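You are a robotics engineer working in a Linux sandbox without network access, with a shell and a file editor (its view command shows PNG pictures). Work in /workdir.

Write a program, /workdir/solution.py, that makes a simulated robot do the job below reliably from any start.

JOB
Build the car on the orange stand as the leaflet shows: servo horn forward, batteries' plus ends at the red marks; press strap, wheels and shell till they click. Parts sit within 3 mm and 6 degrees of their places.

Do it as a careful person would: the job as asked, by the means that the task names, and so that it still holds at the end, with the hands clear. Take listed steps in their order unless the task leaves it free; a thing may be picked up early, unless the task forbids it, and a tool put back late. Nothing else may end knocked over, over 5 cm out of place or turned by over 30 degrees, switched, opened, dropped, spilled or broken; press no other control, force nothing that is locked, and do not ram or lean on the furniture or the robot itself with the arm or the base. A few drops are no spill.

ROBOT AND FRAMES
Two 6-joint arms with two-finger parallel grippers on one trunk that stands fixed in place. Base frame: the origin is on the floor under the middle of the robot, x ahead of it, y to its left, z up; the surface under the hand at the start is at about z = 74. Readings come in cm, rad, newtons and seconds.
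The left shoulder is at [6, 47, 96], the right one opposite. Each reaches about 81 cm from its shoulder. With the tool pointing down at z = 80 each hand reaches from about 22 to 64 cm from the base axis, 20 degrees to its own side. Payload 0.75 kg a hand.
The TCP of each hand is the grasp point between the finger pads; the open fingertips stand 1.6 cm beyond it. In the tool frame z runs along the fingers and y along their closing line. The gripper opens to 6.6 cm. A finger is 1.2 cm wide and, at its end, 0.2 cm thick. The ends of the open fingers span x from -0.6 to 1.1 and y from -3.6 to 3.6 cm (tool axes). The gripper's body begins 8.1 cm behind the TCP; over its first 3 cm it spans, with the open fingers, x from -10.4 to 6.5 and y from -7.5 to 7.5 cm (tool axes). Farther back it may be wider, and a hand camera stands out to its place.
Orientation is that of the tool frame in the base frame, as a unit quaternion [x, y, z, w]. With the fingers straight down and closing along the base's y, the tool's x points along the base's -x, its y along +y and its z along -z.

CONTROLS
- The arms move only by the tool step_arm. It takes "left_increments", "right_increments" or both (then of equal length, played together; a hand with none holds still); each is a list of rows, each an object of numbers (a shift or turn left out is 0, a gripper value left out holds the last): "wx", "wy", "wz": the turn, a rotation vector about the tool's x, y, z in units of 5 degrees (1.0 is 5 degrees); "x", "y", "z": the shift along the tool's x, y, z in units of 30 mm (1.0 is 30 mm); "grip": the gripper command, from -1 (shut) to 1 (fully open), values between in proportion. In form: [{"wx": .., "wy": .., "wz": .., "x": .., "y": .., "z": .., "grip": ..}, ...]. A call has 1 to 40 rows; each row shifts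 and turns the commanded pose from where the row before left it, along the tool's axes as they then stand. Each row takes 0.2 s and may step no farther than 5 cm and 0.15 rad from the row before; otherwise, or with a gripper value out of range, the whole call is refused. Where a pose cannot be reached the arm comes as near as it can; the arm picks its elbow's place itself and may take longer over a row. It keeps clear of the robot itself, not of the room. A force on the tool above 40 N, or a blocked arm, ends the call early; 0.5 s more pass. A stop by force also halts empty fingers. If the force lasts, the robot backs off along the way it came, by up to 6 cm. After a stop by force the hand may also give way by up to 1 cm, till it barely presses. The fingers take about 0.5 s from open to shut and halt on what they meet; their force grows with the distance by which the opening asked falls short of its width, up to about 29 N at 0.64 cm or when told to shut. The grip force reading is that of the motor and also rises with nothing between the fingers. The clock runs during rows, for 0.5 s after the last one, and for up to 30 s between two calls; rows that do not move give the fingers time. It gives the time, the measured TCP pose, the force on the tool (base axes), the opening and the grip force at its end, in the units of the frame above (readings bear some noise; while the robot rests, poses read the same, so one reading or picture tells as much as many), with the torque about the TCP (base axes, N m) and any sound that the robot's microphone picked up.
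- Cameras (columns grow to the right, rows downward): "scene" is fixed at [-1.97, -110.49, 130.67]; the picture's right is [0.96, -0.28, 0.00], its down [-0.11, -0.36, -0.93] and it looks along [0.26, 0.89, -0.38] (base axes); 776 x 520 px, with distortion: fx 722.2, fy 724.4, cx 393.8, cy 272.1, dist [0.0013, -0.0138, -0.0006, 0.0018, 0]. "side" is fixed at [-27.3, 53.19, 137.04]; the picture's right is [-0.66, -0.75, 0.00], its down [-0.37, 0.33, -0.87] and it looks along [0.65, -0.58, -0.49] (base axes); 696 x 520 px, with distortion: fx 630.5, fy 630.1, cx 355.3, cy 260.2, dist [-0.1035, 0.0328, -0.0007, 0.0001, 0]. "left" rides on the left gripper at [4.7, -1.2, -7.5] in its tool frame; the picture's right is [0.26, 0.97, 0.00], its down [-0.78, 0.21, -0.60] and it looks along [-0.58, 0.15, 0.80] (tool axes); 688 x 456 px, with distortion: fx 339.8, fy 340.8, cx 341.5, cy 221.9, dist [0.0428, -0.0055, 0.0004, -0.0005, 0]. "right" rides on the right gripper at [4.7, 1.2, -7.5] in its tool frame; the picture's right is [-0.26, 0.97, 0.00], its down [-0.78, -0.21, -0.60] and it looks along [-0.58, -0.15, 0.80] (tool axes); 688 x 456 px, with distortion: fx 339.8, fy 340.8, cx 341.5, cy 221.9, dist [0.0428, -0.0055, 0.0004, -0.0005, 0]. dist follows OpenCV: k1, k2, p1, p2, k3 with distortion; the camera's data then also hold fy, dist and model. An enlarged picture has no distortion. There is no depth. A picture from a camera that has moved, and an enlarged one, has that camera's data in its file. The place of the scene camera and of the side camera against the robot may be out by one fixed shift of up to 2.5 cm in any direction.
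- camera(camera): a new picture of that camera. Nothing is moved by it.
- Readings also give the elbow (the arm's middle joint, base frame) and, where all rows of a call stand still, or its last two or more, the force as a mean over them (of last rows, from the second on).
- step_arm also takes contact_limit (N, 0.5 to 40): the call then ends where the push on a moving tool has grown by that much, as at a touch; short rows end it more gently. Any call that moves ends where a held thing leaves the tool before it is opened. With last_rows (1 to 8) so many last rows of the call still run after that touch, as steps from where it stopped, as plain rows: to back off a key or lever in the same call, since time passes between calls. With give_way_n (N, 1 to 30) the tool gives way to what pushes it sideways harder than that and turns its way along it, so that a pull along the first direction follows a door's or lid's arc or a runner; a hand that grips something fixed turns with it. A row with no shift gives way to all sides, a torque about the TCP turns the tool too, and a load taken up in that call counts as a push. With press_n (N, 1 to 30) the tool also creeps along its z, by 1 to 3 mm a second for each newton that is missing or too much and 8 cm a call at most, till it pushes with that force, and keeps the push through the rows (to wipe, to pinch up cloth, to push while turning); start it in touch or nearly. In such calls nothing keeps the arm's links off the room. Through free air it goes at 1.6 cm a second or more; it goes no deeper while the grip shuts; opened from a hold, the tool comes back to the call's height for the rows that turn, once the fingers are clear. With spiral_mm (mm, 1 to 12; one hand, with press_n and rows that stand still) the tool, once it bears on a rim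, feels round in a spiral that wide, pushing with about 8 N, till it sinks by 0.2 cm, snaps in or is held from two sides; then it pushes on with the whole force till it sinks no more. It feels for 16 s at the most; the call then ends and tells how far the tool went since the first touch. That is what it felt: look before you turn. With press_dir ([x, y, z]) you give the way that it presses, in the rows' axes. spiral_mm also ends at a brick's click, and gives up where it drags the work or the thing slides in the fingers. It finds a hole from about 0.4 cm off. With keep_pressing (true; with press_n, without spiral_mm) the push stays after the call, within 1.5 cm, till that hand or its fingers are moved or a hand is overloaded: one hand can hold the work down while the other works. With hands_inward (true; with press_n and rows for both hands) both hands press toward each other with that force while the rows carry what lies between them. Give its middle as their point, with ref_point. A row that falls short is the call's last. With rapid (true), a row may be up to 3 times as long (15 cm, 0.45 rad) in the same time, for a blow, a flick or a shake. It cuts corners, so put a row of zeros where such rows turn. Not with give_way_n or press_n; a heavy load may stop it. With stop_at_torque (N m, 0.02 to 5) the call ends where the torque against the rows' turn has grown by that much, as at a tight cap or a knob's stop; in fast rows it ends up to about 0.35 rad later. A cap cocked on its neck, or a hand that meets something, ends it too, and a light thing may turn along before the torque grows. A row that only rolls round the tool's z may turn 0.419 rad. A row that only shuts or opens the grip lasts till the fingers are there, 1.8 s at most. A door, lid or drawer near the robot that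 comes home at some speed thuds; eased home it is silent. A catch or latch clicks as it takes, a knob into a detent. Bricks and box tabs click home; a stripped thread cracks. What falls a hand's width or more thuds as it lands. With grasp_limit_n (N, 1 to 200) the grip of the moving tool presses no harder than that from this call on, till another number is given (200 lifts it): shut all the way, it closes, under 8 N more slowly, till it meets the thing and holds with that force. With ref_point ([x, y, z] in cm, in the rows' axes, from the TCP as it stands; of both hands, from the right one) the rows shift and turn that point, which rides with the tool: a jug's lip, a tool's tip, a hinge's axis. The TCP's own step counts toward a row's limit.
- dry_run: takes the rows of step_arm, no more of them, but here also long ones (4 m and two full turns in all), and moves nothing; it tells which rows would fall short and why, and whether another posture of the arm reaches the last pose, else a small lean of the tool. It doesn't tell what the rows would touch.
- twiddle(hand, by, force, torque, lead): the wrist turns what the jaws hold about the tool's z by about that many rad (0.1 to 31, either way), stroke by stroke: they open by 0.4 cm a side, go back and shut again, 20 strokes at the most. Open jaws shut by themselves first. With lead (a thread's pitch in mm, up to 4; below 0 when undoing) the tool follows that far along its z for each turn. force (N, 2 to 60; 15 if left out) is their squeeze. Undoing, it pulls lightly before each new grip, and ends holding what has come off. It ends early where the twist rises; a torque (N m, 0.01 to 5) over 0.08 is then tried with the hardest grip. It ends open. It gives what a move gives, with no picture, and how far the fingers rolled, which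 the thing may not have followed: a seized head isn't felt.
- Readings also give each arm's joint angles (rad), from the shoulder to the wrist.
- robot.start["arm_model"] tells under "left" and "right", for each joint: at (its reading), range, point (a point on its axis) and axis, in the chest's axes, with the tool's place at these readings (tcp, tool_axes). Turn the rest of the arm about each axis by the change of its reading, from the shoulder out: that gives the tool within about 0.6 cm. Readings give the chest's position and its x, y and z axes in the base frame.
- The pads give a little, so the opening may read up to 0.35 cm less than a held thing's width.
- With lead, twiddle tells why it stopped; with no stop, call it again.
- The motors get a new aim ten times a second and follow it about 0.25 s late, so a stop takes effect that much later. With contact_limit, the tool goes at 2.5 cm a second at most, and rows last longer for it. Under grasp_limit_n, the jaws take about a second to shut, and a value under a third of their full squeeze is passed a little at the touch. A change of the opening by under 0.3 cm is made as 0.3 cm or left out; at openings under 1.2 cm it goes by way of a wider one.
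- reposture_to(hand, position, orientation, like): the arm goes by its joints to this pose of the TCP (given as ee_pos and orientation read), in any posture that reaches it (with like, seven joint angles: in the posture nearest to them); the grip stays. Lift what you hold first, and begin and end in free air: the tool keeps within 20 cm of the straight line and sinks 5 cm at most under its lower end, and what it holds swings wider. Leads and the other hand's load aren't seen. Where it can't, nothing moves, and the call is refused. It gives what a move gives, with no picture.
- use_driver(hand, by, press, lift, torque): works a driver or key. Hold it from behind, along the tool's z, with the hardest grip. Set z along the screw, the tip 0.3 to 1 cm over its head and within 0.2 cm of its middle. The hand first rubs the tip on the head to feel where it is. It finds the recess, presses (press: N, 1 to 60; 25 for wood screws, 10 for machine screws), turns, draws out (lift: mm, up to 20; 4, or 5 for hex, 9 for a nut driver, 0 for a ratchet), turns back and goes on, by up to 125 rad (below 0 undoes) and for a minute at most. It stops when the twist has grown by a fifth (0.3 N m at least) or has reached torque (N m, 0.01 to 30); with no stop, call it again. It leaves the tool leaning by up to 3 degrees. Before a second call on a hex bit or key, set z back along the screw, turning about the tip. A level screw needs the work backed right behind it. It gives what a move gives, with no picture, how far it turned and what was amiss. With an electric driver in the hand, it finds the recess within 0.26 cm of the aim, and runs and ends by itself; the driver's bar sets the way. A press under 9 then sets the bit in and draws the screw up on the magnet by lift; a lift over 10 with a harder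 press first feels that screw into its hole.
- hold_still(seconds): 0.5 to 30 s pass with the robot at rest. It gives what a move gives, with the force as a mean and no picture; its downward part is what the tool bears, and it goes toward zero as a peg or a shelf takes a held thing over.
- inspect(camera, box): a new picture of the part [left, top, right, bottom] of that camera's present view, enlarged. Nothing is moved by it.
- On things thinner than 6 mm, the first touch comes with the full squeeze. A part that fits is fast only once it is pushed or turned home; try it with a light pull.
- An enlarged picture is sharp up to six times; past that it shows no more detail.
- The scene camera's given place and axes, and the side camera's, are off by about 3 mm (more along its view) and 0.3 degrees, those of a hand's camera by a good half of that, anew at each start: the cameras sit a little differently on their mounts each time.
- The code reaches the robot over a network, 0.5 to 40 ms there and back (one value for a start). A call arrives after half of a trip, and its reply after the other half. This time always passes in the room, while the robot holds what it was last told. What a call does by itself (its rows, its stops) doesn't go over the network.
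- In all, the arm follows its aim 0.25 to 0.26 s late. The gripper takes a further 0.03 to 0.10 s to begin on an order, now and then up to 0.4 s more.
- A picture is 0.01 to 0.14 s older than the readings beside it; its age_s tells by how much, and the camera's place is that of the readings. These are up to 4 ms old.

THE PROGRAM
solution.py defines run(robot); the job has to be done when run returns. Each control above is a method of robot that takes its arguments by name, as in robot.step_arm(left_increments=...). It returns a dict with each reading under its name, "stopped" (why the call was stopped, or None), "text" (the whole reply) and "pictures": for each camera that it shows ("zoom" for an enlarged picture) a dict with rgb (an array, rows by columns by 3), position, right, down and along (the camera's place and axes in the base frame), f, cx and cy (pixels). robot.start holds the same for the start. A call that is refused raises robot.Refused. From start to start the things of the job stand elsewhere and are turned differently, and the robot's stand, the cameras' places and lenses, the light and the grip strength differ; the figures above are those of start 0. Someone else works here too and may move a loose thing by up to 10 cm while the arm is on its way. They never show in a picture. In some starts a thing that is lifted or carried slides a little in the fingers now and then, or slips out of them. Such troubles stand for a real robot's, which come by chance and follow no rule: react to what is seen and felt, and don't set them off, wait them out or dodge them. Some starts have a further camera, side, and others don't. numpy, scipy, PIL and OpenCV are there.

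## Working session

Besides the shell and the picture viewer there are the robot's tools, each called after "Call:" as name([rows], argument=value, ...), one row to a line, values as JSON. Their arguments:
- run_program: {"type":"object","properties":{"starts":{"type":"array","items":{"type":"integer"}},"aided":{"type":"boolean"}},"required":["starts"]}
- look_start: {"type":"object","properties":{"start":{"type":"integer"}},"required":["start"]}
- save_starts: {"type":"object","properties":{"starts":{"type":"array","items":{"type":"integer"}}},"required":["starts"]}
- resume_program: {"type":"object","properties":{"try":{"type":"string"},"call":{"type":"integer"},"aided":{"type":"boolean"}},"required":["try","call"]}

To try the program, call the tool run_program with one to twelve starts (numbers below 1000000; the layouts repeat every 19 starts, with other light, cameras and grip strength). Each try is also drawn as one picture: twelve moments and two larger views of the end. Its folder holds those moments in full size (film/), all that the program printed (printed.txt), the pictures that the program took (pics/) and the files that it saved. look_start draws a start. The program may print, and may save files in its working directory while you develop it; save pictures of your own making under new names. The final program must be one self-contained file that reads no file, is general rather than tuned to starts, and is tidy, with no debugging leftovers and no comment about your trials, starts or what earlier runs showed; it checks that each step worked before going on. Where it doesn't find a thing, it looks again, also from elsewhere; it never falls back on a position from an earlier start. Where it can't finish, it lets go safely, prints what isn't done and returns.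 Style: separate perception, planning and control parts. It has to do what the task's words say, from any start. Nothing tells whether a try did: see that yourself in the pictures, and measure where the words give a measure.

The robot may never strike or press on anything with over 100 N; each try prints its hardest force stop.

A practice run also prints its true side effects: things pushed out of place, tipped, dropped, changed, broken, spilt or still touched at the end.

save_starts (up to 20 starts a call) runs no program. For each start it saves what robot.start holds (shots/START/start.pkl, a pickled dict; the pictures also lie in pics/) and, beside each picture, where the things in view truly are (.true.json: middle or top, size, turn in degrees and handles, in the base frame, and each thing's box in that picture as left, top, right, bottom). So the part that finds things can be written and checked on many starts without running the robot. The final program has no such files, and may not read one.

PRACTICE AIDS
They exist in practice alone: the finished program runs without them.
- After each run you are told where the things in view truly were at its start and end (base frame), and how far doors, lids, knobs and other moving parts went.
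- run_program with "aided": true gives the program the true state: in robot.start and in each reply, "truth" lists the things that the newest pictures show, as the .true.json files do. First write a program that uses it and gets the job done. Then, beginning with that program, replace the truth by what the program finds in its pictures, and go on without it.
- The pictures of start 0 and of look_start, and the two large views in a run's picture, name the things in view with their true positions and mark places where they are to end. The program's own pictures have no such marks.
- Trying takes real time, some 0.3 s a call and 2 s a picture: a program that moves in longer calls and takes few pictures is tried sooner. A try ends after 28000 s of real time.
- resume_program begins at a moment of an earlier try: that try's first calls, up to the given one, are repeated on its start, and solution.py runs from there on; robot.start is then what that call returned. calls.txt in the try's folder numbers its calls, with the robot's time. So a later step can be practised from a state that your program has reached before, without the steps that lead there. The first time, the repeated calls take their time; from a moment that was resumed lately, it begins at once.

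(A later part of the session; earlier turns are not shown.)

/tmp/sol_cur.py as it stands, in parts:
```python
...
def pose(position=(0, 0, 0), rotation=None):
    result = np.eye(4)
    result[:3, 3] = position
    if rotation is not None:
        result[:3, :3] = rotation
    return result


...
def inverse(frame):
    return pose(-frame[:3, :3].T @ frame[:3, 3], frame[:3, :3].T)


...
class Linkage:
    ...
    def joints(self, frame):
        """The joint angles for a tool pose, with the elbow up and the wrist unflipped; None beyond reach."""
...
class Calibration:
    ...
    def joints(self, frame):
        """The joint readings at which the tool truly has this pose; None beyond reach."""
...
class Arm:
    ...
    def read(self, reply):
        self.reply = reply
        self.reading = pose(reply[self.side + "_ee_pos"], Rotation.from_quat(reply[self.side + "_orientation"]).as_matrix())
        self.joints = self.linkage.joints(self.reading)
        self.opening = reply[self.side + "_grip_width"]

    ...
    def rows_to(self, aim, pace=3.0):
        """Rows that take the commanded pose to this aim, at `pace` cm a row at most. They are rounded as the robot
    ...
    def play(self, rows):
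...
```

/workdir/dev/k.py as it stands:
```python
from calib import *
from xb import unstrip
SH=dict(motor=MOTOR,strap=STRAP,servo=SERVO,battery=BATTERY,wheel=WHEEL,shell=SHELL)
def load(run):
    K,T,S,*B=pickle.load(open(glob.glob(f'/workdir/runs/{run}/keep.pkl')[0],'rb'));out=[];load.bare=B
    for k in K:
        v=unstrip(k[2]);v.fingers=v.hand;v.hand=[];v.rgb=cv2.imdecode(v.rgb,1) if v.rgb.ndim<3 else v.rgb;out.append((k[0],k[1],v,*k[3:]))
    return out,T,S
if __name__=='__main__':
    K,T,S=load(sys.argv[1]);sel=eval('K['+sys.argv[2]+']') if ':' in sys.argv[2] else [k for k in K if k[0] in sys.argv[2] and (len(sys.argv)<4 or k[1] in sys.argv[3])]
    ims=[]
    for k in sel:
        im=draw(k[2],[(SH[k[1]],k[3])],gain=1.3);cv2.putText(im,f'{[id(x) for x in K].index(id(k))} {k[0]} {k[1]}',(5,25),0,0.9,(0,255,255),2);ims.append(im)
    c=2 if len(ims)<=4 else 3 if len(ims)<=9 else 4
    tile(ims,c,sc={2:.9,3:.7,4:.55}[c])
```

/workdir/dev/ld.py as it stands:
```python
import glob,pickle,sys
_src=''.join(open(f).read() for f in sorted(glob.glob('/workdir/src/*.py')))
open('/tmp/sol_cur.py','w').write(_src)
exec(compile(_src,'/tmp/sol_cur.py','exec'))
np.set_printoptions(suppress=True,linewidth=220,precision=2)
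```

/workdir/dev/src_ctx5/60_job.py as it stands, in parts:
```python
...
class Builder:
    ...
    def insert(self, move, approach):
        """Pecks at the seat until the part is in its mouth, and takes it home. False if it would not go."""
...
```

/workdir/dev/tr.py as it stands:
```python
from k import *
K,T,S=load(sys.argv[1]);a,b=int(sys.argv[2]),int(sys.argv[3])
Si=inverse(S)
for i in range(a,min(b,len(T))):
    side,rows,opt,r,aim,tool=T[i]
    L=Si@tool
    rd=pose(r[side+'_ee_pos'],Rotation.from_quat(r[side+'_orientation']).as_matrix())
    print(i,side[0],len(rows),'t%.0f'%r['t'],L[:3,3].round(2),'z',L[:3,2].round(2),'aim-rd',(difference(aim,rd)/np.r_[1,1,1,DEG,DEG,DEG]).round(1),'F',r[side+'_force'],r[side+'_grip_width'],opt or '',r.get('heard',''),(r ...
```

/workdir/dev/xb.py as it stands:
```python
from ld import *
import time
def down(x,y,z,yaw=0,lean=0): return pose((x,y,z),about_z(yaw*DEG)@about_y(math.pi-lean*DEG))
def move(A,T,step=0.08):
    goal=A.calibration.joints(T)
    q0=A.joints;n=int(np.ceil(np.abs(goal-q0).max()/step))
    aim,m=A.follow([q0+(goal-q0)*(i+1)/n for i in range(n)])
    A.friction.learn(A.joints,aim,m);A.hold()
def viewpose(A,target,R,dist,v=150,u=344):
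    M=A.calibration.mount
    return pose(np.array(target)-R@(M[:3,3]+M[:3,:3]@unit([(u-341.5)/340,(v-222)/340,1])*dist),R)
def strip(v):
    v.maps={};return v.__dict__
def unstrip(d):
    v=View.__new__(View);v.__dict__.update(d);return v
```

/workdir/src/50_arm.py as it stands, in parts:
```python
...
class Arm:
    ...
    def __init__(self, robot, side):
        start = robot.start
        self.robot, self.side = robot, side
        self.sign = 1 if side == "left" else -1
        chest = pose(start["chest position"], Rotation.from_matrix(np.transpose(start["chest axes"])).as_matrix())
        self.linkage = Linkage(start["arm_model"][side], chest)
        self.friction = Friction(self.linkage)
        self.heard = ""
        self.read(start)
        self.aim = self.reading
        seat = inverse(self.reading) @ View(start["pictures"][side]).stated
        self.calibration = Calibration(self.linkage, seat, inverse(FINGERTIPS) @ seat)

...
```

```bash
cd /workdir; grep -A6 "^## battery" runs/030_start117/log.txt | grep -v "settle\|route\|stand\|hold\|--" | cut -c1-150; python dev/tr.py 030_start117 224 233 | cut -c1-200; cat > dev/tj.py <<'EOF'
from k import *
K,T,S=load(sys.argv[1]);a,b=int(sys.argv[2]),int(sys.argv[3])
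Si=inverse(S)
class R: pass
r=R();r.start=pickle.load(open('/workdir/shots/0/start.pkl','rb'));arms={s:Arm(r,s) for s in('left','right')}
last=None
for i in range(a,min(b,len(T))):
    side,rows,opt,r,aim,tool=T[i];Lk=arms[side].linkage
    rd=pose(r[side+'_ee_pos'],Rotation.from_quat(r[side+'_orientation']).as_matrix())
    q=Lk.joints(rd);qa=Lk.joints(aim)
    print(i,side[0],'%2d'%len(rows),(Si@tool)[:3,3].round(2),'dq',((q-(q if last is None else last))/DEG).round(2),'aim-q',((qa-q)/DEG).round(2),'F',np.round(r[side+'_force']))
    last=q
EOF
python dev/tj.py 030_start116 275 312 | cut -c1-200
```

```text
## battery in bay 1 right True from [ 44.08 -38.19  74.92] to [ 38.06 -13.06  80.29] cost 0.38 call 149
   see battery [ 44.11 -38.23  74.92] yaw 0 up 1.00  0.94 0.62 1.00
  grasp 0.90 1.04 from 2.84 [ 0.06  0.01 -0.07]
## battery in bay 3 right True from [ 44.08 -33.98  74.92] to [ 38.06 -10.35  80.28] cost 0.51 call 180
   see battery [ 44.11 -34.02  74.92] yaw 0 up 1.00  0.96 0.71 1.00
  grasp 0.90 1.04 from 2.84 [ 0.03 -0.08 -0.01]
## battery in bay 2 right True from [ 44.08 -25.62  74.92] to [ 38.42 -11.7   80.3 ] cost 1.39 call 222
   see battery [ 44.1  -25.66  74.92] yaw 0 up 1.00  0.94 0.70 1.00
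  grasp 0.00 1.04 from 2.84 [ 0.19 -0.06 -0.49]
!! Setback the fingers missed the battery call 231
## battery in bay 2 right True from [ 44.08 -29.79  74.92] to [ 38.42 -11.7   80.3 ] cost 1.39 call 232
   see battery [ 44.1  -29.85  74.92] yaw 0 up 1.00  0.93 0.61 1.00
  grasp 0.90 1.04 from 2.84 [ 0.01  0.   -0.03]
## battery in bay 4 right True from [ 44.1  -25.66  74.92] to [38.41 -8.95 80.3 ] cost 1.51 call 255
   see battery [ 44.14 -25.82  74.92] yaw 0 up 1.00  0.95 0.70 1.00
  grasp 0.88 1.04 from 2.34 [-0.01  0.01  0.01]
224 r 4 t571 [  5.47 -14.79  -1.97] z [-0. -0. -1.] aim-rd [ 0.4  0.4  1.2  0.9 -1.5  0.4] F [-0.3, -1.0, -1.9] 2.79   
225 r 9 t573 [  5.5  -14.66  -3.09] z [-0. -0. -1.] aim-rd [ 0.2  0.2  0.3  0.4 -0.6  0.2] F [-3.7, -2.7, 5.3] 2.79   
226 r 4 t575 [  5.57 -14.76  -3.1 ] z [-0. -0. -1.] aim-rd [ 0.6  0.2  1.3  0.8 -1.5 -0.2] F [1.2, 1.8, -1.3] 2.79   
227 r 9 t577 [  5.57 -14.69  -4.22] z [-0. -0. -1.] aim-rd [ 0.2  0.2  0.2  0.3 -0.6  0.2] F [-2.5, -1.2, 4.3] 2.79   
228 r 1 t578 [  5.57 -14.69  -4.21] z [-0. -0. -1.] aim-rd [ 0.6  0.3  1.3  0.9 -1.5  0. ] F [-2.2, 0.1, -2.4] 2.79   
229 r 1 t579 [  5.73 -14.65  -3.8 ] z [ 0.  0. -1.] aim-rd [ 0.4  0.3  0.8  0.6 -1.3  0.1] F [0.9, 0.4, 1.6] 0.0   
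230 r 1 t580 [  5.75 -14.66  -3.8 ] z [ 0.  0. -1.] aim-rd [ 0.4  0.3  0.8  0.6 -1.3  0.1] F [1.0, 0.1, 0.3] 2.8   
231 r 8 t582 [  5.77 -14.67  -1.06] z [ 0.  0. -1.] aim-rd [ 0.5  0.3  1.   0.8 -1.4 -0. ] F [-1.4, -2.1, -2.3] 2.8   
232 r 6 t586 [  5.52 -18.9   -0.64] z [ 0. -0. -1.] aim-rd [ 0.5  0.3  1.   0.7 -1.4  0.1] F [-5.6, -2.7, -2.3] 6.59   
275 r  4 [-1.85  0.5   2.  ] dq [0. 0. 0. 0. 0. 0.] aim-q [-0.12 -1.73  0.27  0.37 -0.35 -0.42] F [-6. -7. -2.]
276 r  9 [-1.75  0.69  0.93] dq [-0.13  1.4  -0.61  0.54 -0.75 -0.76] aim-q [-0.1  -0.58  0.32  0.38 -0.57 -0.26] F [-1. -1.  4.]
277 r  5 [-2.03  0.66  1.74] dq [ 0.27 -0.94  0.24 -0.28  0.92  0.16] aim-q [-0.08 -3.36  0.31  0.29  0.01 -0.16] F [22. 23. -4.]
278 r  9 [-1.88  0.6   0.81] dq [-0.09  0.99 -0.16 -0.16 -0.67  0.24] aim-q [-0.11 -0.82  1.1   0.18 -1.11 -0.24] F [-13. -13.   5.]
279 r  1 [-1.87  0.6   0.86] dq [ 0.02  0.08 -0.27 -0.09  0.27 -0.06] aim-q [-0.02 -1.78 -0.06  0.1  -0.24  0.06] F [-13. -13.  -4.]
280 r  4 [-1.56  0.51  1.06] dq [-0.1  -0.01 -0.39 -0.5   0.07  0.14] aim-q [-0.4  -1.8  -0.15 -0.08 -0.63 -0.15] F [-17. -14.  -3.]
281 r  4 [-1.49  0.62  1.26] dq [ 0.07 -0.01 -0.33 -0.1   0.09  0.44] aim-q [-0.83 -1.84 -0.31 -0.78 -0.9  -0.45] F [0. 7. 2.]
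282 r  1 [-1.52  0.59  1.27] dq [ 0.04 -0.04  0.03 -0.09  0.08  0.06] aim-q [-0.03 -1.68 -0.32  0.1  -0.08 -0.06] F [-12. -11.  -2.]
283 r  4 [-1.96  0.59  1.71] dq [-0.16 -0.8   0.79  1.26  0.47 -0.87] aim-q [-0.11 -3.54  0.57  0.3  -0.47 -0.18] F [23. 24. -3.]
284 r  7 [-1.7   0.71  1.41] dq [-0.03 -0.12  0.85 -0.13 -1.71  0.02] aim-q [ 0.18 -1.61  1.01  0.14 -0.93 -0.02] F [10. 10.  3.]
285 r  4 [-1.61  0.75  2.09] dq [ 0.02  0.09 -1.52 -0.2   1.57  0.29] aim-q [ 0.17 -1.81 -0.37  0.22  0.48 -0.28] F [-1. -1. -2.]
286 r  9 [-1.76  0.68  1.11] dq [ 0.12 -0.08  2.07 -0.14 -2.16  0.01] aim-q [ 0.14 -1.64  0.5   0.15 -0.4  -0.45] F [12. 10.  2.]
287 r  4 [-1.85  0.61  1.98] dq [ 0.04 -0.04 -1.67 -0.13  2.43  0.21] aim-q [ 0.14 -1.67 -0.72  0.15  0.15 -0.21] F [-13. -13.  -3.]
288 r  9 [-1.9   0.72  0.81] dq [-0.01  0.88  0.59  0.36 -1.46 -0.07] aim-q [-0.24 -0.79  1.07  0.58 -0.88 -0.82] F [6. 6. 9.]
289 r  1 [-1.77  0.76  1.06] dq [-0.03 -0.08 -0.32 -0.09  0.16  0.13] aim-q [ 0.03 -1.64  0.03  0.1  -0.15 -0.13] F [-16. -18.  -1.]
290 r  4 [-1.78  0.71  1.82] dq [ 0.   -0.7  -0.11 -0.09  0.74 -0.27] aim-q [ 0.12 -3.86  1.48  0.1  -0.75 -0.3 ] F [22. 22. -5.]
291 r  8 [-1.73  0.76  1.33] dq [ 0.08  0.04  0.88 -0.23 -1.34  0.06] aim-q [ 0.09 -1.76  1.22  0.24 -0.98 -0.45] F [10.  9.  2.]
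292 r  1 [-1.6   0.82  1.64] dq [ 0.02  0.05 -0.72 -0.17  0.5  -0.02] aim-q [-0.02 -1.76  0.42  0.19 -0.5   0.01] F [-17. -16.  -2.]
293 r  5 [-1.99  0.65  2.7 ] dq [-0.02 -0.75 -0.59  0.45  2.31  0.35] aim-q [-0.25 -3.62  0.26  0.51 -0.22 -0.34] F [ 4.  5. -7.]
294 r  5 [-1.88  0.64  2.75] dq [ 0.01 -0.11  0.09 -0.24 -0.23  0.05] aim-q [-0.16 -1.61  0.93  0.26 -1.13 -0.63] F [-6. -6.  1.]
295 r  6 [-1.84  0.67  2.2 ] dq [-0.2   0.91 -0.69  0.51  0.12 -0.3 ] aim-q [-0.03 -2.38  0.78  0.17 -0.81 -0.46] F [-15. -13.  -3.]
296 r  4 [-1.79  0.63  2.74] dq [-0.01 -0.3  -0.48 -0.18  0.77  0.2 ] aim-q [-0.02 -4.02  1.4   0.2  -0.79 -0.2 ] F [15. 16. -6.]
297 r  7 [-1.7   0.7   2.25] dq [ 0.04  0.05  0.86 -0.14 -1.39 -0.24] aim-q [ 0.14 -3.61  1.76  0.15 -1.44 -0.46] F [17. 16. -2.]
298 r  4 [-1.91  0.56  1.69] dq [ 0.11 -0.3   1.64 -0.16 -1.19  0.06] aim-q [ 0.14 -3.44  0.69  0.17 -0.67 -0.05] F [21. 21. -3.]
299 r  8 [-1.83  0.58  0.92] dq [ 0.05  0.06  1.4  -0.21 -2.03 -0.12] aim-q [ 0.15 -1.78  0.77  0.23 -0.79 -0.4 ] F [12. 12.  1.]
300 r  1 [-1.83  0.56  0.94] dq [ 0.05 -0.04  0.03 -0.17  0.01 -0.02] aim-q [-0.05 -1.68 -0.27  0.19 -0.02  0.01] F [-15. -15.  -3.]
301 r  4 [-1.54  0.58  1.26] dq [-0.07  0.08 -0.79 -0.34  0.37  0.16] aim-q [-0.42 -1.9   0.29 -0.24 -0.97 -0.16] F [-22. -19.  -2.]
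302 r  4 [-0.92  0.55  1.89] dq [-0.26 -0.03 -1.15 -0.5   0.36  0.24] aim-q [-0.51 -1.83  0.55 -0.38 -1.2  -0.24] F [-3.  2.  2.]
303 r  1 [-0.91  0.68  2.22] dq [ 0.12  0.05 -0.74 -0.11  0.6   0.29] aim-q [-0.12 -1.75  0.46  0.12 -0.6  -0.29] F [-19. -19.  -1.]
304 r  5 [-1.98  0.58  1.65] dq [ 0.15 -0.29  1.66  1.42  0.37 -0.77] aim-q [ 0.03 -3.38  0.51  0.57 -0.39 -0.35] F [15. 14. -5.]
305 r  9 [-2.08  0.62  0.81] dq [ 0.15  0.79  0.06 -0.17 -0.53  0.04] aim-q [ 0.   -0.51  0.81  0.18 -1.2  -0.03] F [ -9. -10.   7.]
306 r  5 [-2.08  0.52  1.11] dq [-0.07 -0.04 -0.53 -0.02  0.89  0.1 ] aim-q [-0.13 -4.15  0.95  0.03 -0.88 -0.1 ] F [-1. -0. -9.]
307 r  6 [-1.81  0.63  1.13] dq [-0.02 -0.03  0.04 -0.23 -0.74  0.01] aim-q [-0.07 -1.69  0.98  0.25 -1.2  -0.31] F [-0.  1.  2.]
308 r  4 [-1.6   0.67  1.69] dq [ 0.18 -0.18 -0.78 -0.85  0.61  0.19] aim-q [ 0.19 -3.55  0.54  0.15 -0.63 -0.2 ] F [19. 18. -4.]
309 r  8 [-1.72  0.73  1.03] dq [-0.35  0.09  1.21  1.38 -1.42 -0.41] aim-q [-0.11 -1.81  1.12  0.51 -0.94 -0.47] F [12. 12.  2.]
310 r  4 [-2.03  0.64  1.46] dq [ 0.21 -0.4  -0.09 -0.21  1.12  0.32] aim-q [-0.02 -3.43 -0.16  0.22  0.01 -0.31] F [ 3.  3. -8.]
311 r  8 [-1.9   0.63  0.79] dq [-0.06  0.61  0.1  -0.07 -0.79  0.02] aim-q [-0.1  -0.43  0.69  0.09 -0.86 -0.49] F [-10. -10.   8.]
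```

```bash
cd /workdir; cat > dev/tj.py <<'EOF'
from k import *
K,T,S=load(sys.argv[1]);a,b=int(sys.argv[2]),int(sys.argv[3])
Si=inverse(S)
class R: pass
r=R();r.start=pickle.load(open('/workdir/shots/0/start.pkl','rb'))
for k in('chest position','chest axes'): r.start[k]=T[0][3][k]
arms={s:Arm(r,s) for s in('left','right')}
last=None
for i in range(a,min(b,len(T))):
    side,rows,opt,r,aim,tool=T[i];Lk=arms[side].linkage
    rd=pose(r[side+'_ee_pos'],Rotation.from_quat(r[side+'_orientation']).as_matrix())
    q=Lk.joints(rd);qa=Lk.joints(aim);qr=np.array(r[side+'_joint angles'])[Lk.JOINTS]
    if i==a: print(q/DEG,qr/DEG,Lk.crook/DEG,Lk.lengths)
    print(i,side[0],'%2d'%len(rows),(Si@tool)[:3,3].round(2),'dq',((q-(q if last is None else last))/DEG).round(2),'aim-q',((qa-q)/DEG).round(2),'qr',((qr/DEG)[1:3]).round(2),'F',np.round(r[side+'_force']))
    last=q
EOF
python dev/tj.py 030_start116 283 304 | cut -c1-200;  python dev/tj.py 030_start120 165 185 | cut -c1-200
```

```text
[  45.01   56.1    44.84    4.29   76.15 -137.4 ] [  44.98   55.98   45.09    4.18   75.97 -137.4 ] 11.236452646292376 [30.58 30.   19.97]
283 r  4 [-1.96  0.59  1.71] dq [0. 0. 0. 0. 0. 0.] aim-q [-0.11 -3.54  0.57  0.3  -0.47 -0.18] qr [55.98 45.09] F [23. 24. -3.]
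284 r  7 [-1.7   0.71  1.41] dq [-0.03 -0.12  0.85 -0.13 -1.71  0.02] aim-q [ 0.18 -1.61  1.    0.14 -0.92 -0.02] qr [55.92 45.78] F [10. 10.  3.]
285 r  4 [-1.61  0.75  2.09] dq [ 0.02  0.09 -1.51 -0.2   1.57  0.29] aim-q [ 0.17 -1.81 -0.37  0.22  0.48 -0.28] qr [55.98 44.4 ] F [-1. -1. -2.]
286 r  9 [-1.76  0.68  1.11] dq [ 0.12 -0.08  2.07 -0.14 -2.16  0.01] aim-q [ 0.14 -1.64  0.5   0.15 -0.4  -0.45] qr [55.92 46.41] F [12. 10.  2.]
287 r  4 [-1.85  0.61  1.98] dq [ 0.04 -0.04 -1.67 -0.13  2.43  0.21] aim-q [ 0.14 -1.67 -0.71  0.15  0.15 -0.21] qr [55.98 44.58] F [-13. -13.  -3.]
288 r  9 [-1.9   0.72  0.81] dq [-0.01  0.88  0.59  0.36 -1.46 -0.07] aim-q [-0.25 -0.79  1.07  0.58 -0.88 -0.82] qr [56.78 45.32] F [6. 6. 9.]
289 r  1 [-1.77  0.76  1.06] dq [-0.03 -0.08 -0.32 -0.09  0.16  0.13] aim-q [ 0.03 -1.64  0.03  0.1  -0.15 -0.13] qr [56.78 44.81] F [-16. -18.  -1.]
290 r  4 [-1.78  0.71  1.82] dq [ 0.   -0.7  -0.11 -0.09  0.74 -0.27] aim-q [ 0.12 -3.86  1.48  0.1  -0.75 -0.3 ] qr [56.09 44.69] F [22. 22. -5.]
291 r  8 [-1.73  0.76  1.33] dq [ 0.08  0.04  0.88 -0.23 -1.33  0.06] aim-q [ 0.09 -1.76  1.22  0.24 -0.98 -0.45] qr [55.98 45.72] F [10.  9.  2.]
292 r  1 [-1.6   0.82  1.64] dq [ 0.02  0.05 -0.71 -0.17  0.5  -0.02] aim-q [-0.02 -1.76  0.42  0.19 -0.5   0.01] qr [56.09 45.09] F [-17. -16.  -2.]
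293 r  5 [-1.99  0.65  2.7 ] dq [-0.02 -0.76 -0.58  0.45  2.31  0.34] aim-q [-0.25 -3.62  0.26  0.51 -0.22 -0.34] qr [55.29 44.4 ] F [ 4.  5. -7.]
294 r  5 [-1.88  0.64  2.75] dq [ 0.01 -0.11  0.09 -0.24 -0.23  0.05] aim-q [-0.16 -1.6   0.93  0.26 -1.13 -0.63] qr [55.29 44.29] F [-6. -6.  1.]
295 r  6 [-1.84  0.67  2.2 ] dq [-0.2   0.91 -0.69  0.51  0.12 -0.3 ] aim-q [-0.03 -2.38  0.78  0.17 -0.81 -0.46] qr [56.09 43.89] F [-15. -13.  -3.]
296 r  4 [-1.79  0.63  2.74] dq [-0.01 -0.3  -0.48 -0.18  0.77  0.2 ] aim-q [-0.02 -4.02  1.39  0.2  -0.78 -0.2 ] qr [55.92 43.32] F [15. 16. -6.]
297 r  7 [-1.7   0.7   2.25] dq [ 0.04  0.05  0.86 -0.14 -1.39 -0.24] aim-q [ 0.14 -3.6   1.76  0.15 -1.44 -0.46] qr [55.81 44.29] F [17. 16. -2.]
298 r  4 [-1.91  0.56  1.69] dq [ 0.11 -0.3   1.63 -0.16 -1.18  0.06] aim-q [ 0.14 -3.44  0.69  0.17 -0.67 -0.05] qr [55.81 45.49] F [21. 21. -3.]
299 r  8 [-1.83  0.58  0.92] dq [ 0.05  0.06  1.4  -0.21 -2.03 -0.12] aim-q [ 0.15 -1.78  0.77  0.23 -0.79 -0.4 ] qr [55.69 47.1 ] F [12. 12.  1.]
300 r  1 [-1.83  0.56  0.94] dq [ 0.05 -0.04  0.03 -0.17  0.01 -0.02] aim-q [-0.05 -1.68 -0.27  0.19 -0.02  0.01] qr [55.69 46.98] F [-15. -15.  -3.]
301 r  4 [-1.54  0.58  1.26] dq [-0.07  0.08 -0.78 -0.34  0.37  0.16] aim-q [-0.42 -1.9   0.29 -0.24 -0.97 -0.16] qr [55.69 46.41] F [-22. -19.  -2.]
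302 r  4 [-0.92  0.55  1.89] dq [-0.26 -0.03 -1.14 -0.5   0.35  0.24] aim-q [-0.51 -1.83  0.55 -0.38 -1.2  -0.24] qr [55.69 45.21] F [-3.  2.  2.]
303 r  1 [-0.91  0.68  2.22] dq [ 0.12  0.05 -0.74 -0.11  0.6   0.29] aim-q [-0.12 -1.75  0.46  0.12 -0.6  -0.29] qr [55.81 44.52] F [-19. -19.  -1.]
[ 12.56  31.71 100.34  14.05  55.74   4.64] [ 12.49  31.68 100.32  14.09  55.81   4.53] 11.236452646292376 [30.58 30.   19.97]
165 r  8 [  5.48 -19.04  -2.13] dq [0. 0. 0. 0. 0. 0.] aim-q [ 0.01 -1.32 -0.27  0.15 -0.11 -0.36] qr [ 31.68 100.32] F [-0.  0. -3.]
166 r 22 [-0.   -0.8   4.19] dq [ 29.92  -4.67  -7.51 -12.52   3.81  37.64] aim-q [ 0.19 -1.33 -0.23 -0.08 -0.04  0.26] qr [26.99 92.82] F [-3. -3. -2.]
167 r  7 [-0.08 -0.69  2.64] dq [ 0.17  1.57  0.68 -0.07 -2.18  0.39] aim-q [ 0.01 -1.45 -0.1  -0.05 -0.11 -0.06] qr [28.59 93.51] F [-2. -1. -2.]
168 r  4 [ 0.04 -0.81  3.24] dq [-0.2   0.03 -1.37  0.02  2.25 -0.86] aim-q [-0.08 -1.43 -0.68 -0.1   0.11 -0.24] qr [28.59 92.07] F [-7. -5. -4.]
169 r  8 [-0.01 -0.76  2.1 ] dq [ 0.07  1.13  0.55  0.03 -1.68  0.02] aim-q [ 0.21 -0.61  0.49 -0.11 -0.69  0.  ] qr [29.68 92.82] F [1. 1. 4.]
170 r  4 [-0.04 -0.78  2.1 ] dq [ 0.01 -0.06  0.1   0.   -0.05  0.01] aim-q [ 0.08 -1.34 -0.38 -0.08  0.    0.01] qr [29.68 92.7 ] F [-6. -4. -2.]
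171 r  8 [ 0.02 -0.75  1.1 ] dq [-0.04  1.14  0.22  0.02 -1.36 -0.08] aim-q [-0.02 -0.58  0.57 -0.1  -0.8   0.09] qr [30.83 92.99] F [2. 3. 5.]
172 r  1 [ 0.   -0.77  1.09] dq [-0.   -0.03  0.08  0.   -0.05 -0.  ] aim-q [-0.   -1.38 -0.37 -0.08  0.02  0.01] qr [30.83 92.99] F [-5. -6. -2.]
173 r  4 [-0.23 -0.66  1.05] dq [0.15 0.   0.09 0.38 0.08 0.05] aim-q [ 0.28 -1.31  0.    0.05  0.4  -0.03] qr [30.83 93.22] F [11.  7. -1.]
174 r  4 [-0.23 -0.71  1.05] dq [-0.   -0.02  0.04 -0.1   0.05  0.28] aim-q [ 0.63 -1.23  0.2   0.79  0.65 -0.27] qr [30.83 93.22] F [14.  8. -1.]
175 r  1 [-0.22 -0.72  1.06] dq [-0.02 -0.01 -0.    0.    0.01  0.1 ] aim-q [ 0.02 -1.39 -0.28 -0.08 -0.04 -0.08] qr [30.83 93.22] F [-4. -4. -2.]
176 r  1 [-0.22 -0.73  1.08] dq [ 0.04  0.02 -0.09 -0.1   0.14  0.1 ] aim-q [-0.02 -1.41 -0.19  0.02 -0.18 -0.18] qr [30.83 93.11] F [-5. -4. -1.]
177 r  9 [-0.1  -0.69  4.11] dq [-0.07 -2.87 -1.69  0.01  4.49 -0.19] aim-q [ 0.05 -1.52 -0.01 -0.03 -0.11  0.07] qr [27.9  91.39] F [ 5.  4. -1.]
178 r  1 [-0.11 -0.72  4.12] dq [ 0.04 -0.01 -0.   -0.1   0.09  0.08] aim-q [ 0.02 -1.51 -0.01  0.07 -0.2  -0.02] qr [27.9  91.39] F [ 1.  1. -2.]
179 r 24 [-0.85  2.27  4.79] dq [ 3.16  1.31 -3.71  0.09  2.33 78.29] aim-q [-0.03 -1.39  0.1  -0.08 -0.4  -0.25] qr [29.22 87.72] F [2. 2. 1.]
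180 r 40 [ 3.38 -7.76  0.8 ] dq [ -12.9     0.05    8.86    0.86   -7.97 -158.61] aim-q [  -9.71   -2.71    6.56    0.59   -6.14 -119.42] qr [29.22 96.72] F [11.  8. -4.]
181 r 34 [  5.27 -14.78  -1.49] dq [  -9.74   -0.7     6.97    0.64   -6.26 -119.35] aim-q [ 0.03 -2.01 -0.4  -0.05  0.12 -0.07] qr [ 28.48 103.59] F [ 0.  1. -6.]
182 r  6 [  5.48 -14.7   -2.15] dq [-0.02  0.98 -0.12  0.09 -1.35 -0.59] aim-q [-0.01 -1.35 -0.26 -0.1  -0.06 -0.03] qr [ 29.51 103.59] F [ 5.  2. -1.]
183 r  4 [  5.49 -14.7   -2.14] dq [-0.03 -0.08  0.14  0.09 -0.2  -0.09] aim-q [-0.13 -1.24 -0.37 -0.17  0.16  0.11] qr [ 29.51 103.59] F [ 2.  2. -2.]
184 r  8 [  5.55 -14.73  -3.22] dq [-0.11  1.51 -0.08  0.13 -1.31 -0.37] aim-q [-0.04 -0.3  -0.14 -0.21 -0.31  0.39] qr [ 30.88 103.59] F [-3.  0.  4.]
```

```bash
cd /workdir; cat dev/xb.py | head -40; head -30 dev/x2.py; python - <<'EOF'
import sys; sys.path.insert(0,'/workdir/dev')
from k import *
K,T,S=load('030_start116')
print([ (i,T[i][3]['t']) for i in (293,294,295,296)])
EOF
grep -n "" runs/030_start116/calls.txt | sed -n '400,425p' | cut -c1-140
```

```text
from ld import *
import time
def down(x,y,z,yaw=0,lean=0): return pose((x,y,z),about_z(yaw*DEG)@about_y(math.pi-lean*DEG))
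def move(A,T,step=0.08):
    goal=A.calibration.joints(T)
    q0=A.joints;n=int(np.ceil(np.abs(goal-q0).max()/step))
    aim,m=A.follow([q0+(goal-q0)*(i+1)/n for i in range(n)])
    A.friction.learn(A.joints,aim,m);A.hold()
def viewpose(A,target,R,dist,v=150,u=344):
    M=A.calibration.mount
    return pose(np.array(target)-R@(M[:3,3]+M[:3,:3]@unit([(u-341.5)/340,(v-222)/340,1])*dist),R)
def strip(v):
    v.maps={};return v.__dict__
def unstrip(d):
    v=View.__new__(View);v.__dict__.update(d);return v
from xb import *
def run(robot):
    H=Hands(robot,Scene());a=H.right;rng=np.random.default_rng(0);out=[]
    for x in H.arms: x.sync()
    H.left.follow(between(H.left.joints,H.left.calibration.joints(pointing_down((30,46,97)))))
    def stroke(goal,pace,brake):
        joints=a.calibration.joints(goal)
        weights = np.r_[[1 / 0.02] * 3, [1 / (0.6 * DEG)] * 3]
        motion = a.calibration.motion(joints) * weights[:, None]
        stuck = np.abs(joints - a.joints) < a.LEAST_SLIP
        left_out = motion[:, stuck] @ (joints - a.joints)[stuck]
        joints[stuck] = a.joints[stuck]
        joints[~stuck] += np.linalg.lstsq(motion[:, ~stuck], left_out, rcond=None)[0]
        drive = np.clip((joints - a.joints) / (0.03 * DEG), -1, 1);q0=a.joints
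        rows=a.rows_to(a.friction.aim(a.joints, drive)) if pace<3 else []
        rows+=a.rows_to(a.friction.aim(joints, drive), pace)
        if brake: rows+=a.rows_to(a.friction.aim(joints, 0*drive))
        a.play(rows+[STILL]*2)
        return np.r_[difference(a.tool,goal)[:3],(a.joints-joints)/DEG,(joints-q0)/DEG]
    for name,P in (('near',(36,-14,89)),('far',(42,-3,90))):
        G=pointing_down(P)
        for k in range(3):
            a.follow(between(a.joints,a.calibration.joints(shifted(G,(3,-5,4)))));a.follow(between(a.joints,a.calibration.joints(G)))
        for back,nm in ((Z,'z'),(-Y,'y')):
          for pace,brake,L in ((0.15,0,1.8),(0.35,0,1.8),(0.9,0,1.8),(2.0,0,1.8),(3.0,0,1.8),(0.9,1,1.8),(0.35,0,0.8)):
            E=[]
            for k in range(12):
                g=shifted(G,rng.uniform(-.2,.2,3));a.stroke(shifted(g,(L+rng.uniform(-.2,.2))*back),1.0);E.append(stroke(g,pace,brake))
            E=np.array(E);out.append('%s %s pace %.2f brake %d L %.1f mean %s sd %s jsd %s'%(name,nm,pace,brake,L,E[:,:3].mean(0),E[:,:3].std(0),E[:,3:9].std(0)))
          out.append(' dq %s'%E[:,9:].mean(0))
[(293, 728.8), (294, 730.4), (295, 732.1), (296, 734.0)]
400:400 742.8 s step_arm
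401:401 743.5 s step_arm
402:402 745.1 s step_arm
403:403 747.4 s step_arm
404:404 749.0 s step_arm
405:405 750.7 s step_arm
406:406 752.1 s step_arm
407:407 754.3 s step_arm
408:408 755.7 s step_arm
409:409 757.8 s step_arm
410:410 758.5 s step_arm
411:411 759.9 s step_arm
412:412 761.2 s step_arm
413:413 762.0 s step_arm
414:414 763.5 s step_arm
415:415 765.2 s step_arm
416:416 767.0 s step_arm
417:417 767.0 s camera
418:418 767.1 s inspect
419:419 768.9 s step_arm
420:420 770.8 s step_arm
421:421 772.1 s step_arm
422:422 774.7 s step_arm
423:423 775.4 s step_arm
424:424 776.8 s step_arm
425:425 778.1 s step_arm
```

```bash
cd /workdir; grep -n " 730.4 \| 732.1 \| 728.8 " runs/030_start116/calls.txt; cat > dev/x4.py <<'EOF'
"""experiment: behaviour of the far arm (resumed)"""
from xb import *
def run(robot):
    st=pickle.load(open('/workdir/shots/2/start.pkl','rb'))
    class R: pass
    r=R();r.start={**st,**{k:v for k,v in robot.start.items() if k!='pictures'}}
    a=Arm(r,'right');a.robot=robot
    K,T,S,B=pickle.load(open('/workdir/runs/030_start116/keep.pkl','rb'))
    a.aim=T[294][4];last=[a.joints]
    def show(tag):
        print('%-10s'%tag,'dq',((a.joints-last[0])/DEG).round(2),'aim-q',((a.linkage.joints(a.aim)-a.joints)/DEG).round(2),a.reading[:3,3],np.round(a.reply['right_force']));last[0]=a.joints
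    show('start')
    for k in range(6): a.play([STILL]);show('still')
    a.read(robot.hold_still(seconds=2));show('hold')
    q=a.linkage.joints(a.aim)
    for d in (0.1,-0.1,-0.1,-0.1,-0.1,-0.2,-0.2,-0.3,0.3,0.3,0.3,0.3,0.3,-0.3,-0.3,-0.3):
        q=q+d*DEG*np.array([0,0,1,0,0,0]);a.play(a.rows_to(q)+[STILL]);show('el %.1f'%d)
    for d in (-0.5,-0.5,-0.5,0.5,0.5,0.5,0.5,0.5,-0.5,-0.5):
        q=q+d*DEG*np.array([0,1,0,0,0,0]);a.play(a.rows_to(q)+[STILL]);show('sh %.1f'%d)
    for k in range(3):
        a.read(robot.reposture_to(hand='right',position=a.aim[:3,3].tolist(),orientation=Rotation.from_matrix(a.aim[:3,:3]).as_quat().tolist()));show('repost')
        a.play([STILL]);show('still')
EOF
cat > solution.py <<'EOF'
import sys; sys.path.insert(0,'/workdir/dev')
from x4 import run
EOF
```

```text
389:389 728.8 s step_arm
390:390 730.4 s step_arm
391:391 732.1 s step_arm
392:392 732.1 s camera
```

Call:
resume_program(try="030_start116", call=390, aided=true)

```text
start 116: the program ran to its end; ended at 766 s after 39 calls; force stops 0; side effects: kit cell is still touched; picture: runs/031_start116/film.png
truly, at the start (base frame, cm): club motor middle [56.9, 25.9, 74.8], turned 68.0 degrees; steering servo middle [52.2, 13.5, 74.9], turned -173.0 degrees; race battery middle [53.5, -19.6, 74.9], turned 90.0 degrees; race battery middle [53.5, -23.8, 74.9], turned 90.0 degrees; race battery middle [53.5, -28.0, 74.9], turned 90.0 degrees; race battery middle [53.5, -32.2, 74.9], turned 90.0 degrees; motor strap middle [53.5, 21.0, 74.6], turned 165.0 degrees; race wheel middle [39.5, -19.7, 75.6], turned 0.0 degrees; race wheel middle [39.5, -24.3, 75.6], turned 0.0 degrees; race wheel middle [39.5, 14.3, 75.6], turned 180.0 degrees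; race wheel middle [39.5, 9.7, 75.6], turned 180.0 degrees; blue body shell middle [49.6, 3.3, 75.9], turned 88.0 degrees; model car leaflet middle [66.4, -5.0, 88.3], turned -90.0 degrees
truly, at the end (base frame, cm): club motor middle [52.1, -5.0, 80.0], turned 180.0 degrees; steering servo middle [44.0, -5.0, 80.2], turned 91.0 degrees; race battery middle [53.5, -19.6, 74.9], turned 90.0 degrees; race battery middle [53.5, -23.8, 74.9], turned 90.0 degrees; race battery middle [47.7, -4.3, 81.9], turned -98.0 degrees; race battery middle [47.7, -7.1, 79.8], turned -90.0 degrees; motor strap middle [51.8, -5.0, 80.4], turned 90.0 degrees; race wheel middle [39.5, -19.7, 75.6], turned 0.0 degrees; race wheel middle [39.5, -24.3, 75.6], turned 0.0 degrees; race wheel middle [39.5, 14.3, 75.6], turned 180.0 degrees; race wheel middle [39.5, 9.7, 75.6], turned 180.0 degrees; blue body shell middle [49.6, 3.3, 75.9], turned 88.0 degrees; model car leaflet middle [66.4, -5.0, 88.3], turned -90.0 degrees
6  82.64] [-7. -9. -1.]
el -0.3    dq [ 0.05 -0.13 -0.25 -0.16  0.05 -0.02] aim-q [-0.09 -1.74  0.73  0.33 -0.85 -0.44] [46.52 -4.52 82.9 ] [-18. -17.  -2.]
el -0.3    dq [ 0.02 -0.04  0.03 -0.08 -0.4   0.14] aim-q [-0.12 -1.7   0.4   0.41 -0.45 -0.58] [46.62 -4.43 82.93] [3. 4. 1.]
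el -0.3    dq [-0.04  0.14 -0.6   0.08  0.38 -0.03] aim-q [-0.08 -1.82  0.65  0.33 -0.79 -0.55] [46.7  -4.37 83.1 ] [-17. -16.  -3.]
sh -0.5    dq [-0.01  0.07 -0.32  0.    0.25 -0.11] aim-q [-0.07 -2.41  1.01  0.33 -1.06 -0.44] [46.73 -4.35 83.19] [-1. -1. -2.]
sh -0.5    dq [ 0.03 -0.01 -0.02 -0.    0.03  0.03] aim-q [-0.1  -2.9   1.01  0.33 -1.08 -0.47] [46.71 -4.33 83.21] [12. 13. -0.]
sh -0.5    dq [-0.03 -0.04  0.1   0.09 -0.29 -0.06] aim-q [-0.06 -3.36  0.92  0.24 -0.8  -0.41] [46.76 -4.28 83.21] [22. 21. -3.]
sh 0.5     dq [ 0.01 -0.09  0.43  0.09 -0.26 -0.03] aim-q [-0.07 -2.75  0.46  0.15 -0.52 -0.38] [46.68 -4.31 83.08] [20. 19. -2.]
sh 0.5     dq [-0.03  0.1   0.14  0.   -0.08 -0.04] aim-q [-0.05 -2.36  0.35  0.15 -0.46 -0.34] [46.66 -4.37 82.9 ] [16. 17. -0.]
sh 0.5     dq [ 0.01 -0.08  0.13 -0.17 -0.06  0.04] aim-q [-0.06 -1.77  0.19  0.32 -0.39 -0.39] [46.68 -4.42 82.91] [ 0. -1. -1.]
sh 0.5     dq [ 0.02 -0.08  0.05  0.08 -0.05  0.11] aim-q [-0.07 -1.2   0.16  0.24 -0.35 -0.5 ] [46.66 -4.38 82.97] [-18. -18.  -1.]
sh 0.5     dq [-0.03  0.08  0.1  -0.08 -0.1  -0.14] aim-q [-0.04 -0.8   0.09  0.32 -0.27 -0.36] [46.68 -4.44 82.83] [-14. -15.   1.]
sh -0.5    dq [-0.01 -0.03 -0.18 -0.    0.21 -0.  ] aim-q [-0.03 -1.25  0.22  0.32 -0.44 -0.36] [46.7  -4.44 82.95] [-18. -20.  -1.]
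sh -0.5    dq [ 0.05  0.16 -1.24 -0.01  0.76  0.11] aim-q [-0.08 -1.92  1.5   0.33 -1.22 -0.48] [46.83 -4.23 83.44] [5. 6. 3.]
repost     dq [-0.05 -0.05  0.76  0.17 -0.38 -0.12] aim-q [-0.03 -1.88  0.74  0.16 -0.84 -0.36] [46.7  -4.36 83.09] [12. 13.  3.]
still      dq [ 0.   -0.04  0.11  0.   -0.07 -0.  ] aim-q [-0.03 -1.84  0.63  0.16 -0.77 -0.35] [46.69 -4.37 83.07] [12. 12.  2.]
repost     dq [-0.01 -0.02  0.05  0.   -0.04 -0.01] aim-q [-0.02 -1.82  0.58  0.15 -0.73 -0.34] [46.69 -4.38 83.06] [11. 12.  1.]
still      dq [ 0.   -0.04  0.1   0.   -0.06 -0.  ] aim-q [-0.02 -1.78  0.48  0.15 -0.67 -0.34] [46.68 -4.39 83.05] [10. 11.  2.]
repost     dq [-0.01 -0.02  0.05  0.   -0.04 -0.01] aim-q [-0.02 -1.76  0.42  0.15 -0.64 -0.33] [46.68 -4.4  83.04] [ 9. 10.  2.]
still      dq [ 0.01  0.01  0.01 -0.   -0.01  0.01] aim-q [-0.03 -1.77  0.41  0.15 -0.62 -0.34] [46.67 -4.39 83.03] [8. 9. 1.]
```

```bash
cd /workdir; head -24 runs/031_start116/printed.txt
```

```text
start      dq [0. 0. 0. 0. 0. 0.] aim-q [-0.16 -1.61  0.93  0.25 -1.13 -0.52] [46.53 -4.38 83.24] [-6. -6.  1.]
still      dq [-0.    0.05 -0.09 -0.    0.05  0.  ] aim-q [-0.16 -1.66  1.02  0.25 -1.17 -0.52] [46.54 -4.37 83.24] [-5. -5.  1.]
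still      dq [-0.01  0.02 -0.05  0.    0.02 -0.01] aim-q [-0.15 -1.69  1.07  0.25 -1.19 -0.51] [46.55 -4.37 83.24] [-4. -4.  1.]
still      dq [0. 0. 0. 0. 0. 0.] aim-q [-0.15 -1.69  1.07  0.25 -1.19 -0.51] [46.55 -4.37 83.24] [-4. -4.  1.]
still      dq [-0.    0.05 -0.09 -0.    0.03  0.  ] aim-q [-0.15 -1.74  1.15  0.25 -1.23 -0.51] [46.56 -4.36 83.23] [-4. -4.  2.]
still      dq [0. 0. 0. 0. 0. 0.] aim-q [-0.15 -1.74  1.15  0.25 -1.23 -0.51] [46.56 -4.36 83.23] [-4. -4.  1.]
still      dq [-0.01  0.02 -0.05  0.    0.02 -0.01] aim-q [-0.15 -1.76  1.2   0.25 -1.25 -0.51] [46.57 -4.36 83.23] [-4. -4.  2.]
hold       dq [ 0.03 -0.04  0.1  -0.08 -0.14  0.04] aim-q [-0.17 -1.72  1.1   0.34 -1.1  -0.55] [46.58 -4.35 83.22] [-4. -4.  2.]
el 0.1     dq [-0.04  0.03  0.05  0.08 -0.16  0.05] aim-q [-0.14 -1.75  1.16  0.25 -0.95 -0.6 ] [46.61 -4.34 83.17] [10. 10.  3.]
el -0.1    dq [ 0.   -0.04  0.11  0.   -0.07 -0.  ] aim-q [-0.13 -1.71  0.94  0.25 -0.87 -0.59] [46.6  -4.35 83.15] [5. 5. 2.]
el -0.1    dq [-0.01  0.02 -0.05  0.    0.02 -0.01] aim-q [-0.12 -1.73  0.88  0.25 -0.9  -0.58] [46.61 -4.35 83.15] [-12. -12.  -2.]
el -0.1    dq [-0.    0.01 -0.15 -0.    0.14  0.01] aim-q [-0.12 -1.75  0.96  0.25 -1.05 -0.59] [46.62 -4.34 83.22] [-18. -19.  -1.]
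el -0.1    dq [ 0.02  0.02 -0.07 -0.16 -0.28 -0.07] aim-q [-0.14 -1.74  0.87  0.41 -0.75 -0.52] [46.73 -4.28 83.24] [10.  9.  2.]
el -0.2    dq [-0.01 -0.02  0.06  0.   -0.04 -0.01] aim-q [-0.13 -1.73  0.63  0.41 -0.72 -0.51] [46.73 -4.29 83.23] [-2. -4. -0.]
el -0.2    dq [-0.01  0.17 -0.92  0.07  0.67  0.01] aim-q [-0.12 -1.92  1.38  0.33 -1.4  -0.52] [46.81 -4.19 83.54] [-8. -8.  1.]
el -0.3    dq [-0.04 -0.18  0.72  0.11 -1.1  -0.12] aim-q [-0.08 -1.74  0.37  0.23 -0.31 -0.42] [46.9  -4.12 83.37] [6. 8. 1.]
el 0.3     dq [ 0.02  0.14 -0.27 -0.1   0.69  0.06] aim-q [-0.09 -1.88  0.92  0.33 -0.99 -0.47] [46.8  -4.24 83.35] [-18. -18.  -3.]
el 0.3     dq [-0.01  0.02 -0.05  0.    0.02 -0.01] aim-q [-0.09 -1.88  1.26  0.33 -1.02 -0.47] [46.81 -4.24 83.35] [6. 5. 2.]
el 0.3     dq [-0.01 -0.03  0.29  0.09 -0.17 -0.04] aim-q [-0.08 -1.88  1.31  0.24 -0.86 -0.43] [46.76 -4.27 83.23] [8. 8. 2.]
el 0.3     dq [ 0.02 -0.14  1.3  -0.08 -0.6   0.1 ] aim-q [-0.09 -1.73  0.29  0.32 -0.26 -0.52] [46.53 -4.51 82.69] [14. 14.  2.]
el 0.3     dq [-0.05  0.14 -0.19  0.16  0.54 -0.06] aim-q [-0.05 -1.86  0.77  0.17 -0.79 -0.47] [46.43 -4.6  82.64] [-7. -9. -1.]
el -0.3    dq [ 0.05 -0.13 -0.25 -0.16  0.05 -0.02] aim-q [-0.09 -1.74  0.73  0.33 -0.85 -0.44] [46.52 -4.52 82.9 ] [-18. -17.  -2.]
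el -0.3    dq [ 0.02 -0.04  0.03 -0.08 -0.4   0.14] aim-q [-0.12 -1.7   0.4   0.41 -0.45 -0.58] [46.62 -4.43 82.93] [3. 4. 1.]
el -0.3    dq [-0.04  0.14 -0.6   0.08  0.38 -0.03] aim-q [-0.08 -1.82  0.65  0.33 -0.79 -0.55] [46.7  -4.37 83.1 ] [-17. -16.  -3.]
```

```bash
cd /workdir; ls; cat solution.py; wc -l src/*.py; ls dev; ls runs | tail -20
```

```text
dev
pics
runs
shots
solution.py
src
start0
import sys; sys.path.insert(0,'/workdir/dev')
from x4 import run
    82 src/00_head.py
    13 src/10_const.py
    95 src/15_shapes.py
   106 src/16_models.py
   127 src/17_kinds.py
   180 src/20_camera.py
   119 src/25_fit.py
   181 src/27_find.py
   241 src/28_scene.py
   125 src/30_kinematics.py
   288 src/35_plan.py
   225 src/50_arm.py
   464 src/60_job.py
  2246 total
__pycache__
ax.py
base.py
c_chassis.py
c_fing.py
c_parts.py
c_parts2.py
calib.py
chassis.pkl
ed.py
em.py
fingers.pkl
grid0.py
h1.py
h2.py
hs.py
hy.py
hy2.py
k.py
kp.py
ld.py
lst.py
m1.py
m_left.png
m_right.png
m_scene.png
mont.py
o1.py
o10.py
o2.py
o3.py
o4.py
o5.py
o6.py
o7.py
o8.py
o9.py
ortho.py
p1.py
p_motor.png
p_servo.png
p_shell.png
p_strap.png
parts3.pkl
pl.py
rt.py
s.png
s2.png
sheet.py
show.py
sm.py
src_ctx4
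src_ctx5
src_ctx6
src_ctx7
survey3.pkl
sysid.py
sysid2.py
t1.py
t2.py
t3.py
t4.py
t5.py
t6.py
t7.py
tj.py
tr.py
ws.py
x1.py
x2.py
x3.py
x4.py
xb.py
026_start4
026_start5
026_start7
026_start9
027_start100
027_start102
027_start96
027_start97
028_start102
028_start103
028_start105
028_start106
029_start0
029_start2
029_start3
030_start114
030_start116
030_start117
030_start120
031_start116
```

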